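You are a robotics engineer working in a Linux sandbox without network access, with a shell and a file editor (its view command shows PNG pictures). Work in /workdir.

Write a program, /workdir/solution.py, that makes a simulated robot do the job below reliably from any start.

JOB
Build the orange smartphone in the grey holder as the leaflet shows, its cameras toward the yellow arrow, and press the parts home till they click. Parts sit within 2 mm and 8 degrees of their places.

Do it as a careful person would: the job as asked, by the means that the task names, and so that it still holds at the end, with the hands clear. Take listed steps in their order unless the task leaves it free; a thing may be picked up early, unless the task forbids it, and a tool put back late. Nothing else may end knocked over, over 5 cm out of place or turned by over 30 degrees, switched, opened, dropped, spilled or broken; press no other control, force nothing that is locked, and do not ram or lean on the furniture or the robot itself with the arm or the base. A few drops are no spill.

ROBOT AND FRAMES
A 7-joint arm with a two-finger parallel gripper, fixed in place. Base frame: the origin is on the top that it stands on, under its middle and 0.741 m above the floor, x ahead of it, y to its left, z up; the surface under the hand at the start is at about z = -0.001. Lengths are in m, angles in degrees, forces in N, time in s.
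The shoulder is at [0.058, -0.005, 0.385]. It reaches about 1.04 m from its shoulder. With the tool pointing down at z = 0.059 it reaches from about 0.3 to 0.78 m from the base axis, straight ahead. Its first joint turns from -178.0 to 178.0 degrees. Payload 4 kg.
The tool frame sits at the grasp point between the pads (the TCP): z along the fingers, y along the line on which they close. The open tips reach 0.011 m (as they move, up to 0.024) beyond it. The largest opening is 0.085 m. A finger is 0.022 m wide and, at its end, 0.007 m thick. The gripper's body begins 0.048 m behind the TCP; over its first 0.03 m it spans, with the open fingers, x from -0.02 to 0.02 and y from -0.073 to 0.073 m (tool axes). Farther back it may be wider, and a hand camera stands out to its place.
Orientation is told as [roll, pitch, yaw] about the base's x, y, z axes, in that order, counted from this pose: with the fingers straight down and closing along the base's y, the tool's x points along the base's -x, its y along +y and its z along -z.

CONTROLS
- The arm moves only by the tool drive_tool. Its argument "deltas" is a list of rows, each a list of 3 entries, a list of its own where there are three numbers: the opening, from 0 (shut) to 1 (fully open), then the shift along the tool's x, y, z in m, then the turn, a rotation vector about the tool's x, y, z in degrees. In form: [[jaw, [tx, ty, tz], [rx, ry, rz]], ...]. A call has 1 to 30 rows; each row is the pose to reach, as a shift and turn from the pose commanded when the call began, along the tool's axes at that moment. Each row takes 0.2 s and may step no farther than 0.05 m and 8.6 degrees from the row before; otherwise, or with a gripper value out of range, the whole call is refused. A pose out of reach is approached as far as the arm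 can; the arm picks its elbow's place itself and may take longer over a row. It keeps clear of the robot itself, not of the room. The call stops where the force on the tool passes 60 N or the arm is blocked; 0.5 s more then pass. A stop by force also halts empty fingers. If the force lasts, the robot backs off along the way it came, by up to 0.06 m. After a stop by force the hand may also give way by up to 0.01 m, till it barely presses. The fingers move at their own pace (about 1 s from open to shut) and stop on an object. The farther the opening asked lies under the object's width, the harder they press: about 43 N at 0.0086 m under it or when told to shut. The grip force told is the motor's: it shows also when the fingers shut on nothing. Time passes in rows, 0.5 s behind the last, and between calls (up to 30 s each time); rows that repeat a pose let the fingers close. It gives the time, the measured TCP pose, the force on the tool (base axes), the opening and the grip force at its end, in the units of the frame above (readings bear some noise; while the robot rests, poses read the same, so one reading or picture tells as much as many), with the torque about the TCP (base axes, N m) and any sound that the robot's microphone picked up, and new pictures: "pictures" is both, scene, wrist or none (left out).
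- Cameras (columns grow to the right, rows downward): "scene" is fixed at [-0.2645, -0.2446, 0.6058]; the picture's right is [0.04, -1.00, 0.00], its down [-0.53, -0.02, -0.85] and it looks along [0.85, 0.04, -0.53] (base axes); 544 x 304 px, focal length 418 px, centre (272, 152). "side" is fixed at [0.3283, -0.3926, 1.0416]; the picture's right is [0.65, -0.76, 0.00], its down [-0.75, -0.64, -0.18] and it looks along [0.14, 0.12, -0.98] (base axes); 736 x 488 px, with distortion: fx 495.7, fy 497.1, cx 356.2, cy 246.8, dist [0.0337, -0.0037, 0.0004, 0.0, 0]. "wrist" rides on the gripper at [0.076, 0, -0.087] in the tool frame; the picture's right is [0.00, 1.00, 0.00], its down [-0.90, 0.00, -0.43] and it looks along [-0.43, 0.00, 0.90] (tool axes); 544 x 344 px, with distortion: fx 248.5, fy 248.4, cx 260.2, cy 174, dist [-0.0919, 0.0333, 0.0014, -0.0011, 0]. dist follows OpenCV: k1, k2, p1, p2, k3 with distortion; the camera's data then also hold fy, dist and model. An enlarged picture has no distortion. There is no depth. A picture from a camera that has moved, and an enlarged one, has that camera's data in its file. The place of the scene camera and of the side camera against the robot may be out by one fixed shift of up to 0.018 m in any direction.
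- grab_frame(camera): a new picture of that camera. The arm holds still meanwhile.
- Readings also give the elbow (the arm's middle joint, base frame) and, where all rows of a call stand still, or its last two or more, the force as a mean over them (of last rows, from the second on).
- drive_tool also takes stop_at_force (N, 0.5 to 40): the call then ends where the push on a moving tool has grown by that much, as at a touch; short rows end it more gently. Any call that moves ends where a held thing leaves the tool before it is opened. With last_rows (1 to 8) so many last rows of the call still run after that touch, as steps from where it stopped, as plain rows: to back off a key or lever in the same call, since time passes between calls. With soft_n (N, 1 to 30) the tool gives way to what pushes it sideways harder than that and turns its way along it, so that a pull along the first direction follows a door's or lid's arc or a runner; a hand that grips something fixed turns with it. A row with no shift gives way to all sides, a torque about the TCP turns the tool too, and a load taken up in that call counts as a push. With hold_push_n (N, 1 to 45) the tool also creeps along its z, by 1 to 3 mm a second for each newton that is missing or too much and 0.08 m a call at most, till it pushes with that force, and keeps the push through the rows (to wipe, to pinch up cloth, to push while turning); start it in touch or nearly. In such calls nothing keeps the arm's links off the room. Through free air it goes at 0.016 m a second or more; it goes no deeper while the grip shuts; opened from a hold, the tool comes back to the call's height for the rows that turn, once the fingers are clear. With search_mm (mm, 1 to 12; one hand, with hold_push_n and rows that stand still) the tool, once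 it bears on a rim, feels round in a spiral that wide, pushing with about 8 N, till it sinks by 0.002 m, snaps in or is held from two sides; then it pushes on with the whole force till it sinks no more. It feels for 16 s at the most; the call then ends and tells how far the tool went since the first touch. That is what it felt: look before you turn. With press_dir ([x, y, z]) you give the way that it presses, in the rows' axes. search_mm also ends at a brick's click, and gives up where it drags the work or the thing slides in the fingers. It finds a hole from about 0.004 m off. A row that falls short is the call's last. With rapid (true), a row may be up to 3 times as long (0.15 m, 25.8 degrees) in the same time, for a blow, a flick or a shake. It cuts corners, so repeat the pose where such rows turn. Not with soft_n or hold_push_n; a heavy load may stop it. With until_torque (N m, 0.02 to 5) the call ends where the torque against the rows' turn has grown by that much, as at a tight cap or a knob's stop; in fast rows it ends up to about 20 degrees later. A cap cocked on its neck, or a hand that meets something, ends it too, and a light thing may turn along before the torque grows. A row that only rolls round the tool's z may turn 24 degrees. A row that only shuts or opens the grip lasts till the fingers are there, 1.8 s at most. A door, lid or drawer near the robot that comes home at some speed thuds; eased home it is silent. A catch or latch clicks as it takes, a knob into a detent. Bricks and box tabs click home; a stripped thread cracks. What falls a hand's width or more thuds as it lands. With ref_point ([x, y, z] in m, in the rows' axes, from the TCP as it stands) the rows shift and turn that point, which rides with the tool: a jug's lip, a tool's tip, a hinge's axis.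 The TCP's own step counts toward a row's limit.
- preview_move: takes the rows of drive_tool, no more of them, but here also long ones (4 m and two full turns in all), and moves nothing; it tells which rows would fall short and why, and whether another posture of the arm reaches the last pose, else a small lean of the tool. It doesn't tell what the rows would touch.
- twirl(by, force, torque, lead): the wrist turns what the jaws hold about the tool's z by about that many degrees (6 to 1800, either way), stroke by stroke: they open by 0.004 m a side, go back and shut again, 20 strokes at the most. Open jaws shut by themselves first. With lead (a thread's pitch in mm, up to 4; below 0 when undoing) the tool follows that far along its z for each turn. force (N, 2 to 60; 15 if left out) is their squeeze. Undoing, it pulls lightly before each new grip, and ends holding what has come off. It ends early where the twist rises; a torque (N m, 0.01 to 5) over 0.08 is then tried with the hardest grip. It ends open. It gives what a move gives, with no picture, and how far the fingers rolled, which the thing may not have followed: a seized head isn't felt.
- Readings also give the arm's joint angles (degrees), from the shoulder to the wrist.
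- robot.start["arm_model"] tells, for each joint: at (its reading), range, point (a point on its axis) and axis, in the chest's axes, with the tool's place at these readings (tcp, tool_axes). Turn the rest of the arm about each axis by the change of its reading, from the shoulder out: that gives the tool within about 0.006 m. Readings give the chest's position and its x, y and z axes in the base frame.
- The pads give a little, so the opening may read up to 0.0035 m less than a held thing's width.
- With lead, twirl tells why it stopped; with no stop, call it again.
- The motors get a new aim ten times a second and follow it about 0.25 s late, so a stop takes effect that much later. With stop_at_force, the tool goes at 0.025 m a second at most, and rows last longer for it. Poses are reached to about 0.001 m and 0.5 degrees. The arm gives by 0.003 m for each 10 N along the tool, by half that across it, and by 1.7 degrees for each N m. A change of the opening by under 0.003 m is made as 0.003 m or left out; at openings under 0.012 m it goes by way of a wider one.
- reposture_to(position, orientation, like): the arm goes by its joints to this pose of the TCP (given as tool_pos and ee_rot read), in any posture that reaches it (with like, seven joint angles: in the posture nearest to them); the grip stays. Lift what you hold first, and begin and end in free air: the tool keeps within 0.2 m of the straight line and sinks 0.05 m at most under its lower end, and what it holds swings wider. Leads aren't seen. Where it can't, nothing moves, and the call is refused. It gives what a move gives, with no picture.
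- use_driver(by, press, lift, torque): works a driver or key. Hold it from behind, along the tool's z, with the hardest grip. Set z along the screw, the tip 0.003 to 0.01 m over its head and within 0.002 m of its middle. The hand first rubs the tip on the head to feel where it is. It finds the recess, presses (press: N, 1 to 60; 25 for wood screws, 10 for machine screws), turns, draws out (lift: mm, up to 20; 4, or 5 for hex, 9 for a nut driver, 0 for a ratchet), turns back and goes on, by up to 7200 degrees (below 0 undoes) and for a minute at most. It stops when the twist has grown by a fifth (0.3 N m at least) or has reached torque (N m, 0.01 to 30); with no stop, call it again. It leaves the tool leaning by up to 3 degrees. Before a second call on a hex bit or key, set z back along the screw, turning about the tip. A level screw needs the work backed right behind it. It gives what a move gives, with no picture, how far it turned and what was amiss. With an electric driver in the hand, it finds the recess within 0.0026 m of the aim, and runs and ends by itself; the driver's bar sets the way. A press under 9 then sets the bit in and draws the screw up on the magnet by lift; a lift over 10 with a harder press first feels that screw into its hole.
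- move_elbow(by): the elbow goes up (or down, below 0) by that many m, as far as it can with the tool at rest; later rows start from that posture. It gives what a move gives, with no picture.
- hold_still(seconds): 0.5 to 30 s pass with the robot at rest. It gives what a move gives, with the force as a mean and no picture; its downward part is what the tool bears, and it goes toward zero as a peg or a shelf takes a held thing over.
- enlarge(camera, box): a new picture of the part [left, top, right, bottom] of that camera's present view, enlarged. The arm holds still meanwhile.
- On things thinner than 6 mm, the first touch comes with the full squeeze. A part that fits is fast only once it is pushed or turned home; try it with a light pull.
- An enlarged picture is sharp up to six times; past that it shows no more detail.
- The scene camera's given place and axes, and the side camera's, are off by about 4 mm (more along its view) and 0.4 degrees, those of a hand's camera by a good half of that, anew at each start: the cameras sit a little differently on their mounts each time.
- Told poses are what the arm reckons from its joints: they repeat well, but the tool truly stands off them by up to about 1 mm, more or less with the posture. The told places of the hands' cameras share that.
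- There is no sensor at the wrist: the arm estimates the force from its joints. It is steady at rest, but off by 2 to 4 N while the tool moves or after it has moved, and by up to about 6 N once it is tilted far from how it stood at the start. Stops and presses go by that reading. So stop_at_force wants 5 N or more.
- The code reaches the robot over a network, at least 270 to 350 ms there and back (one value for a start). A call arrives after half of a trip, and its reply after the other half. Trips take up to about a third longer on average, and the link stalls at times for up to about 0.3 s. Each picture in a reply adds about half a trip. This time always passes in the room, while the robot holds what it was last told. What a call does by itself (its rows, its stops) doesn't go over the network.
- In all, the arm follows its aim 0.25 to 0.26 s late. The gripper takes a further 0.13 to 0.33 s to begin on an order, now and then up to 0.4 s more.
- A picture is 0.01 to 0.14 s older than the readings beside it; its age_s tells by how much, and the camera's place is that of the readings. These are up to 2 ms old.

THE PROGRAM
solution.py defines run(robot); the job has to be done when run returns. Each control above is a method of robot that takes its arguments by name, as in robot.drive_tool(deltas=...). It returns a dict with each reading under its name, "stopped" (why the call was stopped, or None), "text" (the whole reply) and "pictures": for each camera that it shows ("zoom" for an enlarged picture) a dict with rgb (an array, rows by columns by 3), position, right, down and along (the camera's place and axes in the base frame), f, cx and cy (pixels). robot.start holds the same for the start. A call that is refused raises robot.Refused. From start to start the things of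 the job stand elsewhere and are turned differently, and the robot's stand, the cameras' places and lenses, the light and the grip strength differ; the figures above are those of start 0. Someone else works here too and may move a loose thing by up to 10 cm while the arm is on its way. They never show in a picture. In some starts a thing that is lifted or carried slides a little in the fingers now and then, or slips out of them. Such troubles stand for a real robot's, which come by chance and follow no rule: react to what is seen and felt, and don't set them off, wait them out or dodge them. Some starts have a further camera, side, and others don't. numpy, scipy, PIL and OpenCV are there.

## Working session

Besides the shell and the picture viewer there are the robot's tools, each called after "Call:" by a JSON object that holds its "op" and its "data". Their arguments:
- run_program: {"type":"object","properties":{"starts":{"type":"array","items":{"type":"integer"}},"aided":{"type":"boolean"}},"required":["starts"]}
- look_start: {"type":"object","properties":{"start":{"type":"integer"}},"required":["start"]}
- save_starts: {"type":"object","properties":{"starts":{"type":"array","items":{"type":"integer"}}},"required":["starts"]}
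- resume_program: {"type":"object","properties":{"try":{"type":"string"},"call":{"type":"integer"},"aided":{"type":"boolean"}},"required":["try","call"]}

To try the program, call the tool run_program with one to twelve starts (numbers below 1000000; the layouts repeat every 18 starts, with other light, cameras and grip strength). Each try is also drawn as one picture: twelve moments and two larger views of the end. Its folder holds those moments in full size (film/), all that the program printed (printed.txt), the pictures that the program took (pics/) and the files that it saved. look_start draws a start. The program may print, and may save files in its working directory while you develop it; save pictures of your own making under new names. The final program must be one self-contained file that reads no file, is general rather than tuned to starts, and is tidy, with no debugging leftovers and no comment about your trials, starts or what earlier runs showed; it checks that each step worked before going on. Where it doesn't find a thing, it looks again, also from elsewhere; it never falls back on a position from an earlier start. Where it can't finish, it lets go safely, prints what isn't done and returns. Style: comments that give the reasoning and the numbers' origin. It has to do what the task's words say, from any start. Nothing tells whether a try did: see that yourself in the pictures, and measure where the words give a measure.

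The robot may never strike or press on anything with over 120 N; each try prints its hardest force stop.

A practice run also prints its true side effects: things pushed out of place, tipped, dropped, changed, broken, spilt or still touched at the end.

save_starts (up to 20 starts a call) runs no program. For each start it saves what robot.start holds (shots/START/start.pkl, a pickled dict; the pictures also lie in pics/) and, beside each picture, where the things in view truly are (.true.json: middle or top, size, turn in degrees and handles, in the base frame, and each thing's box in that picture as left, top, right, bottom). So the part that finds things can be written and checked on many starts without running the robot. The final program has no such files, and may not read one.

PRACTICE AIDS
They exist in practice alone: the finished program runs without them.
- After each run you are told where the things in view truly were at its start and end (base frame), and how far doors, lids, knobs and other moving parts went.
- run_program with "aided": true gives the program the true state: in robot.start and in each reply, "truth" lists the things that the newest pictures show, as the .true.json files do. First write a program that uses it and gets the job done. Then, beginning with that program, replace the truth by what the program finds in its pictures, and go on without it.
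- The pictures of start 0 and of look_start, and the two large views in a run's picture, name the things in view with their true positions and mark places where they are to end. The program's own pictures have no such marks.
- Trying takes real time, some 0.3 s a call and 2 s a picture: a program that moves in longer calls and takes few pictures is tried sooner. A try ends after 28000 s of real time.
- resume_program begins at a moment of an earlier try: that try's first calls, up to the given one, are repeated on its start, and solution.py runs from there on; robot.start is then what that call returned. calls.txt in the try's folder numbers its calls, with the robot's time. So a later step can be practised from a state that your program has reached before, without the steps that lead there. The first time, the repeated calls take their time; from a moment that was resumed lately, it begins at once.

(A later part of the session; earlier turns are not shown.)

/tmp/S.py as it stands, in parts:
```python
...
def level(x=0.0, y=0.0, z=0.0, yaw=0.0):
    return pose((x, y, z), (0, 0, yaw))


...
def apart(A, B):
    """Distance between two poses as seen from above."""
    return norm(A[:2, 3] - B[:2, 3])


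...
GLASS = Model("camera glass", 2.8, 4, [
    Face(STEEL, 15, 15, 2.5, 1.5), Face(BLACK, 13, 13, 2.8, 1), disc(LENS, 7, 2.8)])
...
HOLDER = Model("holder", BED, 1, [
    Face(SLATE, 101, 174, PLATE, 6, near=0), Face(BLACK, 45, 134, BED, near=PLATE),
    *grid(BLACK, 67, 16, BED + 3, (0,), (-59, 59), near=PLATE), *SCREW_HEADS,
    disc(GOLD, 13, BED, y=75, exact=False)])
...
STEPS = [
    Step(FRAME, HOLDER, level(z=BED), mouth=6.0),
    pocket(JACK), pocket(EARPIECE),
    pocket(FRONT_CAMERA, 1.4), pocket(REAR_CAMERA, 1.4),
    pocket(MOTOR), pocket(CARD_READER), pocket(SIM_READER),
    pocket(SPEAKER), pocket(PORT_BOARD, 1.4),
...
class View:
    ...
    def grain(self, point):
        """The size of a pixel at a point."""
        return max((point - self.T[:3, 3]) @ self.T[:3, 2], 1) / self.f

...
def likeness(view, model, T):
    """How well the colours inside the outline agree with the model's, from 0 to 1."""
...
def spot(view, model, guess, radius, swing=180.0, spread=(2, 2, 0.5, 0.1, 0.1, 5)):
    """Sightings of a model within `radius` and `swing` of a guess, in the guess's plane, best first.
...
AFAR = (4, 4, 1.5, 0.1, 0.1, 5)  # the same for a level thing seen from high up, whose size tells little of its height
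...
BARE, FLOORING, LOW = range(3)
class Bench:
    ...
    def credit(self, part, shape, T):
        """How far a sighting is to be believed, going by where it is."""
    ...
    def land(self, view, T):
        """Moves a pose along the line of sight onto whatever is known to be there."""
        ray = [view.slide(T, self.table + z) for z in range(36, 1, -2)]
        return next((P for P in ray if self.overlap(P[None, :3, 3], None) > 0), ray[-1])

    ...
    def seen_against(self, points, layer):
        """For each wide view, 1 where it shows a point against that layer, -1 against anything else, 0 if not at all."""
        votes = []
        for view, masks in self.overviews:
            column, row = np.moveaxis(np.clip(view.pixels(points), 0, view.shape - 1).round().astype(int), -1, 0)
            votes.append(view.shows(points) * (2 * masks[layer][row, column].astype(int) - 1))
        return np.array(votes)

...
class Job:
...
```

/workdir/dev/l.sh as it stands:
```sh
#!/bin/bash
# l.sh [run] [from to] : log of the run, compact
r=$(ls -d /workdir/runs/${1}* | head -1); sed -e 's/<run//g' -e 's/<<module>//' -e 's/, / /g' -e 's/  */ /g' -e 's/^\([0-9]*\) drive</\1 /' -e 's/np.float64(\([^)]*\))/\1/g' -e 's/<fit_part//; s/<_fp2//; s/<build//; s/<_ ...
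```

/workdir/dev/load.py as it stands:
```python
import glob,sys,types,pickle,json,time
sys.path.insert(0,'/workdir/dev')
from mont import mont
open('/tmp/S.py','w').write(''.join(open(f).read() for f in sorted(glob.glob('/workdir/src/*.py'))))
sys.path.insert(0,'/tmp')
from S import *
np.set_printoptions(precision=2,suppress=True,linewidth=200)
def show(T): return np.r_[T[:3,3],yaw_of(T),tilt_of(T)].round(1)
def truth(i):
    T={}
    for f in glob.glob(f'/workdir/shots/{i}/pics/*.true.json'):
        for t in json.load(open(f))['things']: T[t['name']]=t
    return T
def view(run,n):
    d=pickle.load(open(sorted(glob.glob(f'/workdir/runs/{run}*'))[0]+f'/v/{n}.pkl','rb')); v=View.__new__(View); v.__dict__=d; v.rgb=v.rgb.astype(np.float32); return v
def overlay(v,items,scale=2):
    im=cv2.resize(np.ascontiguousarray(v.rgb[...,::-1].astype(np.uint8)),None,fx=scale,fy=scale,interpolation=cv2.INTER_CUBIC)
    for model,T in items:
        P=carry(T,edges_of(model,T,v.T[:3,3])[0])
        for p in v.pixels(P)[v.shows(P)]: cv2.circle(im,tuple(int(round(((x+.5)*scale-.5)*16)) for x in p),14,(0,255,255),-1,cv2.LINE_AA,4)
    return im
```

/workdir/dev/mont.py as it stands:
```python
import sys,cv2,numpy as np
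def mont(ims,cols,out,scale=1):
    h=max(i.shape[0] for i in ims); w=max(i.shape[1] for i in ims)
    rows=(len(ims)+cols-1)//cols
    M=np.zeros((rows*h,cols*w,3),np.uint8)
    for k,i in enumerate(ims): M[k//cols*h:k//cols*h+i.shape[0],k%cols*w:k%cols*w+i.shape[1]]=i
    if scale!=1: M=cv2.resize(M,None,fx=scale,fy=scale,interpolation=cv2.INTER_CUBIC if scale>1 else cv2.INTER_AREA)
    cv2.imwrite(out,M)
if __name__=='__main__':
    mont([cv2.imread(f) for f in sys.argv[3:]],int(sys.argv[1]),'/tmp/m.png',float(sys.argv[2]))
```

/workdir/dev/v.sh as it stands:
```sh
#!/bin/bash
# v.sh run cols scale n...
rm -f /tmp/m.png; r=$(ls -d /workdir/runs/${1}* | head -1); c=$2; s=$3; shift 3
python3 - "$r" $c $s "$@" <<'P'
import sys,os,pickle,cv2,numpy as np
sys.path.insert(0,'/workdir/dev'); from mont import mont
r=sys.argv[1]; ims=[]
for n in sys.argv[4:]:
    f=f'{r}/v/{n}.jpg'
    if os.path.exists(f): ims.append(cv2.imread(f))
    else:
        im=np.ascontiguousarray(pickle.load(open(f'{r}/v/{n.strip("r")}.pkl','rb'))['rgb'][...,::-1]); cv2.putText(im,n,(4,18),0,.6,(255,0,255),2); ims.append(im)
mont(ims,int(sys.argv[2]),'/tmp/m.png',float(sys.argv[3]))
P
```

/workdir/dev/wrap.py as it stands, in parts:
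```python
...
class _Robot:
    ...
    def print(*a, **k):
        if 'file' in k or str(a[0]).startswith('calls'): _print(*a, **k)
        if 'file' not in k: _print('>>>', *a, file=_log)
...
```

```bash
cd /workdir && python3 dev/s.py 031 | cut -c1-230
```

```text
031_start10 SURVEY@12[] z0.8 z-5.5 !refusal}") from refusal !calls 119 real 156 cpu 32
031_start4 SURVEY@4[] z-1.3 z-5.3 SURVEY@92[]
92 frame: (y90) [-.2 .6 0] z-1.3
119 headphone: (y90) DROP !forced
134 headphone: S@138 [-.3 -.1 -3] z-0.5 z-0.9 NUDGE [-.1 -.2 1] z-1.8
164 earpiece: (y90) [-.0 .1 -0] z-1.7
208 front cam: (y0 s-6) DROP !forced
219 front cam: S@223 (y0 s-6) [-.4 -.0 0] z-0.4 snap@19
252 rear came: (y0) [-.7 .1 -1] z-0.3 snap@11
278 vibration: (y0) DROP !forced
289 vibration: S@293 (y-90) [.2 .3 -0] z-1.8
324 memory ca: (y180 s-11) !memory card reader is not where it was
326 memory ca: DROP !forced
328 memory ca: S@351 (y-90 s6 L-8) [-.0 .4 -0] z-1.8 [-.5 -.2 -0] z-1.9
395 sim reade: (y-90) DROP !forced
405 sim reade: S@417 (y180) back@419 (y180 aside'tip0')
430 sim reade: (y180 s-6 L70 aside'tip-46') back@432 (y180 s-11 L70 aside'tip-46') !hand met something
434 sim reade: (y180 s-11 L70 aside'tip-46') back@436 (y180 s-11 L70 aside'tip-46') !hand met something
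438 sim reade: (y180 s-11 L70 aside'tip-46') back@440 (y180 s-11 L70 aside'tip-46') !hand met something
442 sim reade: (y180 s-11 L70 aside'tip-46') back@444 (y180 s-11 L70 aside'tip-46') !hand met something
446 sim reade: (y180 s-11 L70 aside'tip-46') back@448 (y180 s-11 L70 aside'tip-46') !hand met something
450 sim reade: !SKIP
450 loudspeak: (y-90) [-.0 -.0 -1] z-1.8 [-.3 -.1 0] z-1.7
484 charging : (y180) [-.2 -.6 -0] z-0.4 snap@35
521 main boar: (y90 s-3) DROP !forced
533 main boar: S@537 (y0 s6) back@539 (y180 aside'tip0')
550 main boar: (y180 s13 L70 aside'tip-46') back@555 (y0 s-30 L70 aside'tip-46') back@560 (y0 s-30 L70 aside'tip-46') !fingers missed main board
579 main boar: (y0 s13 L70 aside'tip-46') back@581 (y0 s-30 L70 aside'tip-46') back@583 (y0 s13 L70 aside'tip-46') back@585 (y0 s-30 L70 aside'tip-46') back@587 (y0 s-30 L70 aside'tip-46') !fingers missed main board
605 main boar: (y0 s13 L70 aside'tip-46') back@607 (y0 s-30 L70 aside'tip-46') back@609 (y0 s-30 L70 aside'tip-46') !fingers missed main board
622 main boar: (y0 s13 L70 aside'tip-46') back@624 (y0 aside'tip0') back@626 (y0 aside'tip0') !fingers missed main board
634 main boar: (y0 L70 aside'tip-46') back@639 (y0 s13 L70 aside'tip-46') !fingers missed main board
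647 main boar: !SKIP
647 battery: (y-90 s-16) DROP !forced
662 battery: S@666 [-.0 .6 -0] z-0.3 snap@18
677 wide brac: (y0 s33) tilt11@679 (y-90 aside'tip-4') tilt11@681 (y-90 aside'tip-4') DROP !forced
691 wide brac: S@695 (y-90) [-.2 -.2 0] z-0.3 snap@24
729 narrow br: (y-90 s6) tilt3@731 (y-90 aside'tip3' d1) DROP !forced
742 narrow br: S@746 (y-90 s3) back@748 (y-90 aside'tip0')
760 narrow br: (y-90 s-3 L70 aside'tip-46') back@762 (y-90 s-3 L70 aside'tip-46') !fingers missed narrow bracket
769 narrow br: (y-90 s-3 L70 aside'tip-46') back@771 (y-90 s-3 L70 aside'tip-46') !hand met something
773 narrow br: (y-90 s-3 L70 aside'tip-46') back@775 (y-90 s-3 L70 aside'tip-46') !hand met something
777 narrow br: (y-90 s-3 L70 aside'tip-46') back@779 (y-90 s-3 L70 aside'tip-46') !fingers missed narrow bracket
793 narrow br: (y-90 L70 aside'tip-46') back@795 (y-90 L70 aside'tip-46') !hand met something
797 narrow br: !SKIP
797 orange co: DROP !forced
799 orange co: SWING S@810 (y90 L35 aside'tip35' d1)
826 orange co: (y-90 s-22) [.4 -.4 0] z-0.2 snap@17
866 fingerpri: (y-90 s-6 L12) !fingerprint sensor is not where it was
868 fingerpri: S@950 (y-90)
963 fingerpri: (y-90) !arm stopped in row 1: held thing left tool; comman
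971 fingerpri: (y-90) !arm stopped in row 1: held thing left tool; comman
979 fingerpri: (y180 s3) !arm stopped in row 1: held thing left tool; comman
993 fingerpri: S@997 [-.5 -2.9 -0] z-1.4 NUDGE [-.9 .4 -0] snap@1/touch z-2.1 NUDGE [-.8 -.3 -0]
1014 camera gl: (y90) DROP !forced
1030 camera gl: S@1063 (y90) !camera glass is not where it was
1065 camera gl: S@1188 [-.4 .8 -1] z-1.0 NUDGE [-.4 .1 0] z-1.2 snap@17 !calls 1205 real 2194 cpu 617
```

```bash
cd /workdir && dev/l.sh 031_start4 950 992 | cut -c1-170 | head -70; dev/v.sh 031_start4 2 1 952 965 973 981
```

```text
950 look<search {box: [236 88 326 145]}
 # readings 950 [(0.99 0 [359.21 -592.33 -3.0 -151.81 2.23]) (0.99 0 [359.47 -592.04 -1.61 -151.81 1.52])]
 # RES search 950 [359.05 -592.51 -4.24 -82.95 0.0] cpu 431
 # RES plan fingerprint sensor 0 [359.05 -592.51 -4.24 -82.95 0.0] (w 12 yaw -90 shift 0.0 lean 0 foot 0 turn 0 doubts 0)
951 follow<travel<travel 14 t 2082.9 [359.8 -592.1 65.7] [0.0 0.4 -172.9] F [0.5 0.6 2.3] o 42.5 0.0 [-68 70 -11 52 12 60 65] 
952 look<examine<g<approach<pick {box: [214 146 307 205]}
 # readings 952 [(0.99 0 [359.86 -590.54 0.07 -82.95 0.05]) (0.64 0 [366.33 -589.55 12.45 -82.74 7.27])]
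 # fit examine fingerprint sensor [952] [359.87 -590.54 0.09 -82.95 0.0] d [0. 0.01 0.02] [0. 0. 0.] share 1.00
 # RES examine 952 0 [359.87 -590.54 0.09 -82.95 0.0]
 # RES plan fingerprint sensor 0 [359.87 -590.54 0.09 -82.95 0.0] (w 12 yaw -90 shift 0.0 lean 0 foot 0 turn 0 doubts 0)
953 follow<pick 7 t 2086.1 [360.0 -590.9 27.3] [-0.3 0.0 -172.9] F [0.0 1.0 1.7] o 16.4 0.0 
954 touch<pick 22 {stop_at_force: 6.0} t 2089.3 [360.1 -591.1 21.5] [-0.3 0.0 -172.8] F [-0.2 0.8 2.7] o 16.4 0.0 row 12 
955 jog<settle<pick 6 t 2091.3 [359.9 -591.0 22.6] [-0.3 0.0 -172.8] F [0.3 -1.1 0.9] o 16.4 0.0 
956 grip<pick 1 t 2092.8 [359.9 -591.0 22.6] [-0.3 0.0 -173.4] F [0.1 -0.6 0.7] o 13.7 0.1 
957 grip<pick 1 t 2094.2 [360.0 -591.0 22.8] [-0.3 0.0 -173.4] F [-0.6 -0.4 1.0] o 12.1 28.6 
958 pick 9 t 2096.9 [360.0 -590.2 65.2] [-0.3 0.0 -173.4] F [1.1 -1.0 -0.5] o 12.1 28.4 
959 follow<travel<travel 9 t 2103.7 [280.2 -663.7 66.4] [0.3 0.0 -176.1] F [-0.1 2.1 0.9] o 12.1 28.3 [-75 76 -11 37 11 68 72] 
960 follow<move<travel 5 t 2105.5 [279.8 -663.9 24.1] [0.0 0.0 -177.1] F [-0.8 -0.8 0.3] o 12.1 27.9 [-74 80 -10 35 11 66 71] 
961 touch<lay_aside 17 {stop_at_force: 6.0} t 2108.6 [280.0 -664.2 17.6] [0.0 0.0 -177.1] F [-1.0 -1.9 3.3] o 12.1 28.3 row 11 
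962 grip<let_go<lay_aside 1 t 2110.0 [280.0 -664.1 17.6] [0.0 0.0 -177.1] F [-1.0 -1.6 2.7] o 16.4 0.1 
963 rise<let_go<lay_aside 5 t 2111.8 [279.9 -663.3 28.9] [0.0 0.0 -177.1] F [0.6 0.5 1.8] o 16.4 0.1 
 # RES ====== fingerprint sensor call 963 real 1728
 # RES plan fingerprint sensor 0 [280.01 -663.86 -4.91 -87.25 0.3] (w 12 yaw -90 shift 0.0 lean 0 foot 0 turn 0 doubts 0)
964 follow<travel<travel 6 t 2114.1 [280.0 -664.0 66.5] [0.0 0.0 -177.1] F [0.6 -0.6 0.4] o 42.5 0.0 [-74 76 -10 36 11 69 71] 
965 look<examine<g<approach<pick {box: [213 143 307 203]}
 # readings 965 [(1.0 0 [280.01 -664.25 -10.32 -87.25 0.11]) (1.0 0 [280.0 -664.25 -10.34 -87.25 0.12])]
 # fit examine fingerprint sensor [965] [280.01 -664.26 -10.32 -87.25 0.0] d [0. 0. 0.] [-0. 0. -0.] share 1.00
 # RES examine 965 0 [280.01 -664.26 -10.32 -82.95 0.0]
 # RES plan fingerprint sensor 0 [280.01 -664.26 -10.32 -82.95 0.0] (w 12 yaw -90 shift 0.0 lean 0 foot 0 turn 0 doubts 0)
966 follow<pick 8 t 2117.4 [280.0 -664.5 17.6] [0.2 -0.3 -173.0] F [0.9 0.9 3.5] o 17.6 0.2 
967 touch<pick 22 {stop_at_force: 6.0} t 2119.2 [279.8 -664.3 17.6] [0.1 -0.3 -173.0] F [0.0 -0.3 2.2] o 17.6 0.6 row 5y 
968 grip<pick 1 t 2120.8 [279.8 -664.4 17.7] [0.1 -0.3 -173.0] F [-0.1 -0.8 1.1] o 13.7 0.2 
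969 grip<pick 1 t 2122.8 [279.8 -665.3 19.8] [0.1 -0.3 -173.0] F [0.6 -1.9 1.8] o 2.9 0.0 row 1: the held thing left the tool; th 
>>> the arm stopped in row 1: the held thing left the tool; the commanded pose is now the measured one; trying again
970 grip<recover 1 t 2124.2 [279.9 -665.2 19.9] [0.1 -0.3 -173.0] F [0.6 -1.9 1.3] o 17.3 0.1 
971 follow<move<recover 5 t 2126.0 [279.7 -665.3 65.4] [0.1 -0.3 -173.0] F [-0.4 0.3 -0.3] o 17.3 0.2 
 # RES ====== fingerprint sensor call 971 real 1736
 # RES plan fingerprint sensor 0 [280.01 -664.26 -10.32 -82.95 0.0] (w 12 yaw -90 shift 0.0 lean 0 foot 0 turn 0 doubts 0)
972 follow<travel<travel 6 t 2128.9 [280.2 -664.5 66.3] [0.1 -0.3 -173.0] F [-0.1 0.3 0.6] o 41.9 0.1 [-74 76 -10 36 11 69 75] 
973 look<examine<g<approach<pick {box: [214 141 305 199]}
 # readings 973 [(0.99 0 [282.25 -678.25 -10.51 -82.95 0.19]) (0.81 0 [284.2 -677.64 -6.51 -83.12 9.85])]
 # fit examine fingerprint sensor [973] [282.19 -678.27 -10.63 -82.95 0.0] d [ 0.01 -0.06 -0.12] [0. 0. 0.] share 1.00
 # RES examine 973 0 [282.19 -678.27 -10.63 -82.95 0.0]
 # RES plan fingerprint sensor 0 [282.19 -678.27 -10.63 -82.95 0.0] (w 12 yaw -90 shift 0.0 lean 0 foot 0 turn 0 doubts 0)
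974 follow<pick 8 t 2132.3 [282.6 -678.6 17.5] [0.1 0.2 -173.0] F [-0.1 -1.6 3.1] o 16.7 0.0 
975 touch<pick 22 {stop_at_force: 6.0} t 2134.3 [282.4 -678.1 17.5] [0.0 0.2 -173.0] F [-1.6 -1.0 0.9] o 17.3 0.1 row 6y 
976 grip<pick 1 t 2135.8 [282.4 -678.1 17.6] [0.0 0.2 -173.0] F [-1.2 0.2 -0.1] o 12.8 0.1 
977 grip<pick 1 t 2137.2 [282.5 -678.6 19.5] [0.1 0.2 -173.0] F [0.7 -0.5 3.2] o 2.0 0.1 row 1: the held thing left the tool; th 
>>> the arm stopped in row 1: the held thing left the tool; the commanded pose is now the measured one; trying again
978 grip<recover 1 t 2138.6 [282.4 -678.5 19.8] [0.0 0.2 -173.0] F [1.0 -0.9 0.8] o 17.3 0.1 
979 follow<move<recover 5 t 2140.4 [282.4 -678.4 66.2] [0.0 0.2 -173.0] F [0.7 -1.8 -0.8] o 17.3 0.0 
 # RES ====== fingerprint sensor call 979 real 1744
 # RES plan fingerprint sensor 0 [282.19 -678.27 -10.63 -82.95 0.0] (w 12 yaw -90 shift 0.0 lean 0 foot 0 turn 0 doubts 0)
980 follow<travel<travel 6 t 2143.5 [282.5 -678.4 64.8] [-0.1 0.2 -173.0] F [0.7 -0.5 -1.8] o 41.9 0.0 [-74 80 -10 28 10 74 76] 
981 look<examine<g<approach<pick {box: [214 142 306 200]}
 # readings 981 [(0.99 0 [284.62 -688.86 -10.67 -82.95 0.24]) (0.81 0 [286.68 -688.28 -6.41 -83.01 9.55])]
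 # fit examine fingerprint sensor [981] [284.67 -688.85 -10.57 -82.95 0.0] d [-0. 0.05 0.1 ] [-0. 0. 0.] share 1.00
 # RES examine 981 0 [284.67 -688.85 -10.57 -82.95 0.0]
 # RES plan fingerprint sensor 0 [284.67 -688.85 -10.57 -82.95 0.0] (w 12 yaw 180 shift 5.5 lean 0 foot 0 turn 0 doubts 0)
982 follow<travel<travel 17 t 2148.7 [283.7 -683.2 66.0] [0.0 0.1 97.3] F [-0.1 -1.2 0.7] o 41.9 0.0 [-72 80 2 25 -2 75 -10] 
983 look<examine<g<approach<pick {box: [213 133 307 192]}
 # readings 983 [(1.0 0 [286.68 -687.51 -8.2 -82.96 1.2]) (1.0 0 [286.69 -687.56 -8.11 -82.96 1.11])]
 # fit examine fingerprint sensor [983] [286.69 -687.87 -7.51 -82.96 0.02] d [ 0.35 -0.04 0.7 ] [0.01 0.02 0. ] share 1.00
 # RES examine 983 0 [286.69 -687.87 -7.51 -82.95 0.0]
 # RES plan fingerprint sensor 0 [286.69 -687.87 -7.51 -82.95 0.0] (w 12 yaw 180 shift 2.8 lean 0 foot 0 turn 0 doubts 0)
984 follow<pick 8 t 2152.2 [286.7 -685.3 18.8] [0.0 0.1 96.9] F [-0.1 -0.1 1.3] o 17.3 0.1 
985 touch<pick 22 {stop_at_force: 6.0} t 2154.3 [286.4 -685.2 17.5] [0.0 0.1 96.9] F [0.8 0.2 2.2] o 17.3 0.1 row 6y 
 # fit pick fingerprint sensor [983] [286.72 -688.31 -6.51 -82.95 0.04] d [ 0. -0.01 -0. ] [ 0. -0.04 0. ] share 1.00
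986 grip<pick 1 t 2155.8 [286.5 -685.4 17.6] [0.0 0.1 96.9] F [1.0 -0.1 1.9] o 13.1 0.1 
987 grip<pick 1 t 2157.4 [286.6 -685.4 17.7] [0.0 0.1 96.9] F [1.0 0.0 2.0] o 12.1 31.4 
```

View /tmp/m.png

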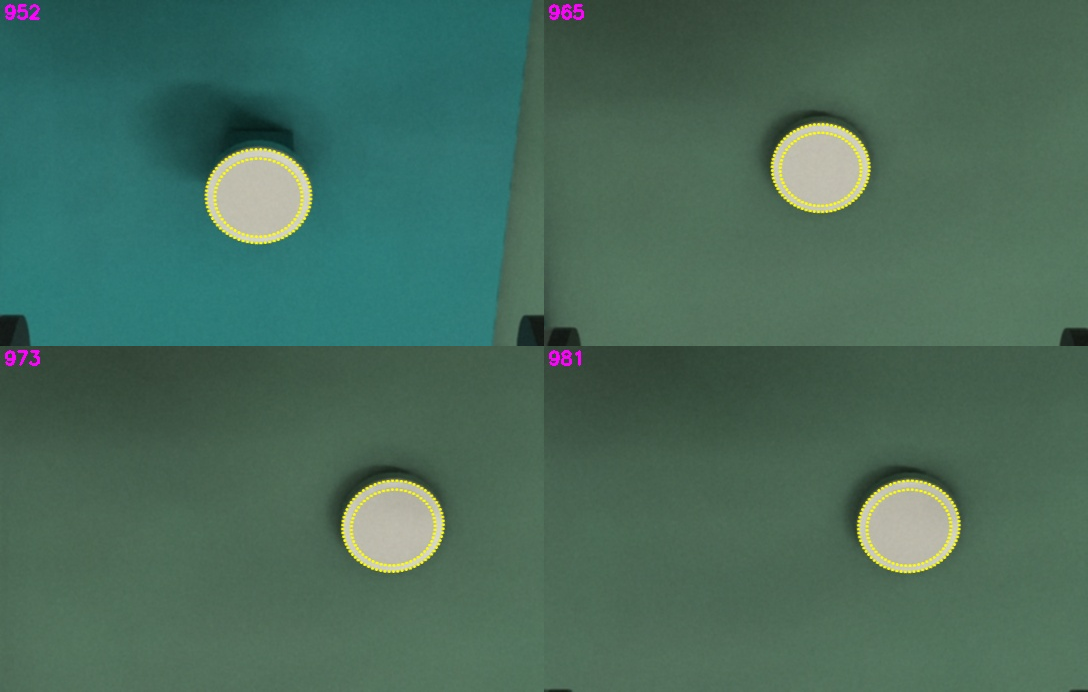

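```bash
cd /workdir && cat > dev/hb.py <<'E'
import glob,re,sys,collections,numpy as np
D=collections.defaultdict(list)
for r in sorted(sum([glob.glob(f'/workdir/runs/{a}*') for a in sys.argv[1:]],[])):
    last=None
    for l in open(r+'/log.txt'):
        if m:=re.match(r'\s*# fit examine (.*?) \[\d+\] \[(.*?)\]',l):
            last=(m[1],eval(m[2]))
        elif (m:=re.match(r'\s*# fit pick (.*?) \[\d+\] \[(.*?)\]',l)) and last and last[0]==m[1]:
            D[m[1]].append(round(last[1][2]-eval(m[2])[2],1)); last=None
        elif 'grip<pick' in l and last: D[last[0]].append('X'); last=None
for k,v in D.items(): print(k,*v)
E
python3 dev/hb.py 024 025 026 027 028 029 030 031
```

```text
frame -0.0 -0.4 -0.1 -0.6 -0.1 0.0 -0.1 -0.2 0.0 -0.4 -0.2 -0.2 0.0 -0.2 -0.3 -0.2 -0.2 -0.7 -0.1 -0.2 -0.3
headphone jack 0.9 0.2 0.4 0.1 0.1 0.9
earpiece -0.3 -0.6 -0.3 -1.5 0.1 -0.5 -0.2 -0.4 -0.5 -0.3 -0.2 -0.9 -0.9 -1.3 -0.5
front camera 1.1 0.8 0.8 -0.2 1.2 0.6 0.1
rear camera 0.5 0.3 0.2 -0.6 0.6 0.9 0.9 0.8 0.7
vibration motor -0.4 -1.4 -1.3 -2.1 -0.6 -0.4 -0.7 -0.8 -1.1 -1.3 -1.1 -1.5 -1.8 -1.5 -1.6 -2.0
memory card reader 1.0 0.4 0.7 0.9 0.3 0.2 1.2 1.3 0.8 0.9 0.9 0.0 0.4 0.2 0.3
sim reader 0.5 0.5 0.6 -0.2 0.4 0.8 1.1 0.8 0.6 X 0.1 0.1 0.4 0.3 0.2
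loudspeaker 0.9 0.7 0.7 0.5 0.9 1.0 X X 0.7 1.2 0.6 0.8
charging port board 0.6 -0.2 -1.8 -0.5 0.3 0.6 -0.2 -0.2 -1.1 -0.3
main board 1.0 0.4 1.1 0.7 1.0 1.1 1.1 1.0 0.5 0.6 2.6 -4.2 -4.1 -4.7 -2.9 -0.9
large shield 0.3 -0.3 -0.3 0.6 0.4 -0.3 -0.1 -0.1 -0.2
small shield 0.3 0.6
battery 0.4 0.4 0.3 0.6 0.4 0.5 0.6 0.4 0.7
wide bracket 0.9 0.7 1.1 1.1 0.8 0.7 0.3
narrow bracket 0.4 -0.2 X X
orange cover 0.1 0.1 -1.3 -1.0 0.3 0.1 -0.4 -0.7 -0.0 0.2 -0.1 -0.5 -0.1
fingerprint sensor -0.1 X X X -1.0
camera glass 0.4 -0.4
```

```bash
cd /workdir && dev/l.sh 031_start4 1026 1065 | cut -c1-150 | grep -v "fit \|RES hold" | head -60; dev/v.sh 031_start4 2 1 1034r 1035 1036 1037
```

```text
1026 look<place {box: [178 152 340 254]}
 # spot camera glass 1026 [(0.61 [389.53 -404.56 37.78 -82.8 0.2]) (0.16 [389.04 -406.91 37.77 -82.82 0.23])] 0.0s
1027 jog<place 9 t 2241.3 [389.5 -404.9 54.0] [0.2 0.1 7.2] F [0.9 -0.9 1.7] o 14.8 29.9 
1028 jog<settle<place 9 t 2243.9 [389.1 -405.6 54.0] [0.2 0.2 7.2] F [0.3 -0.6 2.2] o 14.8 30.3 
 # RES drop
1029 jog<settle<place 8 t 2246.3 [388.8 -404.2 54.0] [0.2 0.1 7.2] F [0.1 0.7 0.6] o 22.9 0.0 
>>> forced; trying again
1030 follow<move<recover 4 t 2247.9 [389.5 -405.1 66.3] [0.0 0.0 7.2] F [0.2 0.6 -2.0] o 5.9 0.1 
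 # RES ====== camera glass call 1030 real 1821
1031 follow<travel<oversee 15 t 2251.8 [387.9 -402.8 309.5] [-0.2 0.0 39.0] F [-0.3 0.2 -0.5] o 0.0 30.9 [-36 34 25 80 -15 69 -78] 
1032 look<oversee<tiles<search {box: [0 0 544 344]}
1033 look<tiles<search {box: [169 44 351 159]}
1034 look<search {box: [264 19 355 76]}
 # readings 1034 []
1035 look<search {box: [183 65 274 123]}
 # readings 1035 []
1036 look<search {box: [169 75 260 133]}
 # readings 1036 []
1037 look<search {box: [217 104 308 162]}
 # readings 1037 []
1038 look<search {box: [257 57 348 114]}
 # readings 1038 []
1039 look<tiles<search {box: [165 0 370 130]}
1040 look<search {box: [263 9 353 67]}
 # readings 1040 [(0.69 2 [282.34 -412.53 30.7 97.74 19.01])]
1041 look<search {box: [232 0 322 57]}
 # readings 1041 [(0.43 2 [282.05 -462.68 1.85 97.35 8.28])]
1042 look<search {box: [212 0 302 57]}
 # readings 1042 []
1043 look<search {box: [241 0 331 57]}
 # readings 1043 [(0.45 2 [282.97 -446.4 32.51 97.1 0.91])]
1044 look<search {box: [257 0 348 57]}
 # readings 1044 []
1045 look<search {box: [260 53 350 110]}
 # readings 1045 []
1046 look<search {box: [280 6 370 63]}
 # readings 1046 []
1047 look<tiles<search {box: [254 58 429 169]}
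1048 look<search {box: [252 65 342 122]}
 # readings 1048 []
1049 look<search {box: [264 46 355 104]}
 # readings 1049 []
1050 look<search {box: [298 86 389 143]}
 # readings 1050 []
1051 look<search {box: [305 95 396 152]}
 # readings 1051 []
1052 look<search {box: [324 36 415 94]}
 # readings 1052 []
1053 look<tiles<search {box: [51 36 237 154]}
1054 look<search {box: [71 91 162 148]}
 # readings 1054 []
1055 look<search {box: [116 56 206 113]}
 # readings 1055 []
1056 look<search {box: [129 27 220 84]}
 # readings 1056 []
1057 look<search {box: [136 78 227 135]}
 # readings 1057 []
1058 look<search {box: [156 41 247 98]}
 # readings 1058 []
1059 follow<travel<oversee 8 t 2312.1 [470.6 -412.7 309.7] [0.3 0.2 45.0] F [-1.2 -0.3 -0.9] o 0.0 30.8 [-34 42 23 64 -15 77 -80] 
```

View /tmp/m.png

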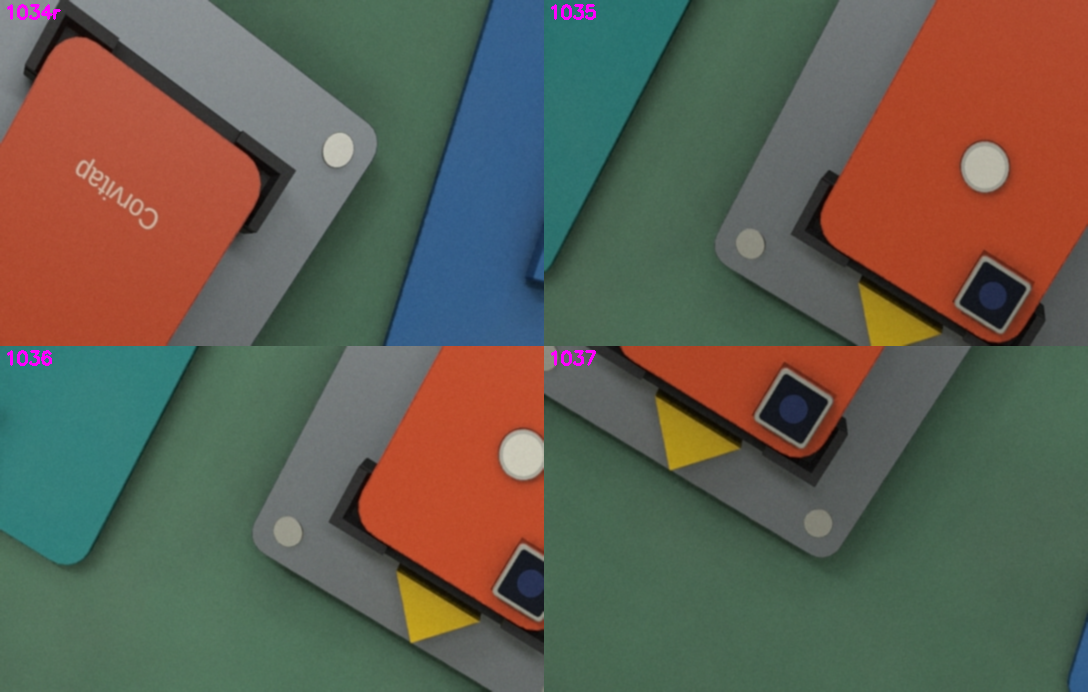

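```bash
cd /workdir/dev && cat > /tmp/a.py <<'E'
from load import *
v=view('031_start4',1033)
print(v.grain(np.array([389,-405,30.])))
for z in (1,25,30):
    S=spot(v,GLASS,level(389,-405,z,39),102,spread=AFAR); print(z,[(round(s.score,2),show(s.T)) for s in S])
    S=spot(v,GLASS,level(389,-405,z,39),25,spread=AFAR); print(z,[(round(s.score,2),show(s.T),likeness(v,GLASS,s.T)) for s in S])
cv2.imwrite('/tmp/m.png',overlay(v,[(GLASS,s.T) for s in S[:1]]))
E
python3 - < /tmp/a.py
```

```text
0.5048960392981829
1 [(np.float64(0.65), array([ 395.1, -401.5,    8.4,    6.9,    0. ])), (np.float64(0.08), array([ 428.3, -461.5,    0.6,    5.3,    0. ])), (np.float64(0.06), array([ 417.5, -374.2,    0.8,    6.4,    0. ]))]
1 [(np.float64(0.65), array([ 395. , -401.5,    8.4,    7. ,    0. ]), np.float64(0.929393939428014)), (np.float64(0.0), array([ 398.2, -376.6,    1. ,    7.2,    0. ]), np.float64(0.6523145518689795)), (np.float64(0.0), array([ 394.7, -377.1,    1.1,    7.5,    0. ]), np.float64(0.6541161868500742))]
25 [(np.float64(0.94), array([ 392.6, -403.3,   23. ,    7. ,    0. ])), (np.float64(0.0), array([ 421.7, -460.3,   24.9,    6.8,    0. ])), (np.float64(0.0), array([ 411.6, -379.5,   25.3,    7.5,    0. ]))]
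25 [(np.float64(0.94), array([ 392.6, -403.3,   23. ,    6.9,    0. ]), np.float64(0.9404007708055863))]
30 [(np.float64(0.94), array([ 392. , -403.7,   26.2,    6.9,    0. ])), (np.float64(0.0), array([ 420.3, -460.1,   29.9,    6.3,    0. ])), (np.float64(0.0), array([ 410.4, -380.5,   30.2,    6.8,    0. ]))]
30 [(np.float64(0.94), array([ 392. , -403.7,   26.2,    6.9,    0. ]), np.float64(0.9401841767797714))]
```

```bash
cd /workdir/dev && cat > /tmp/a.py <<'E'
from load import *
d=pickle.load(open('/workdir/runs/031_start4/state/1065.pkl','rb'))
ims=[]
class R: start=d['start']
job=Job(R); b=job.bench
M={m.name:m for m in [HOLDER]+[x.part for x in STEPS]}
job.at.update({M[k]:T for k,T in d['at'].items()}); b.table=d['table']
for vd,masks in d['over']:
    v=view('031_start4',vd['n']); b.overviews.append((v,masks))
    im=v.rgb.astype(np.uint8)[...,::-1].copy(); im[~masks[2].astype(bool)]//=3; im[masks[0]>0,1]=200; ims.append(im)
T=b.land(view('031_start4',1033),level(392.6,-403.3,23,7)); print(show(T), b.seen_against(T[None,:3,3],LOW).ravel(), b.credit(GLASS,GLASS,T), {k:show(T) for k,T in d['at'].items() if apart(T,level(392,-403))<15})
print(len(ims)); mont(ims[:4]+ims[-2:],3,'/tmp/m.png',.7)
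E
python3 - < /tmp/a.py
```

```text
[ 391.8 -403.9   27.8    7.     0. ] [ 1  1 -1  0  1 -1 -1  1 -1 -1  1  1  1  0  0  1  1  1  0  1  0  0  1  1  1 -1] 0.55 {'rear camera': array([ 389.2, -403.7,   20.2,  -83. ,    0. ])}
26
```

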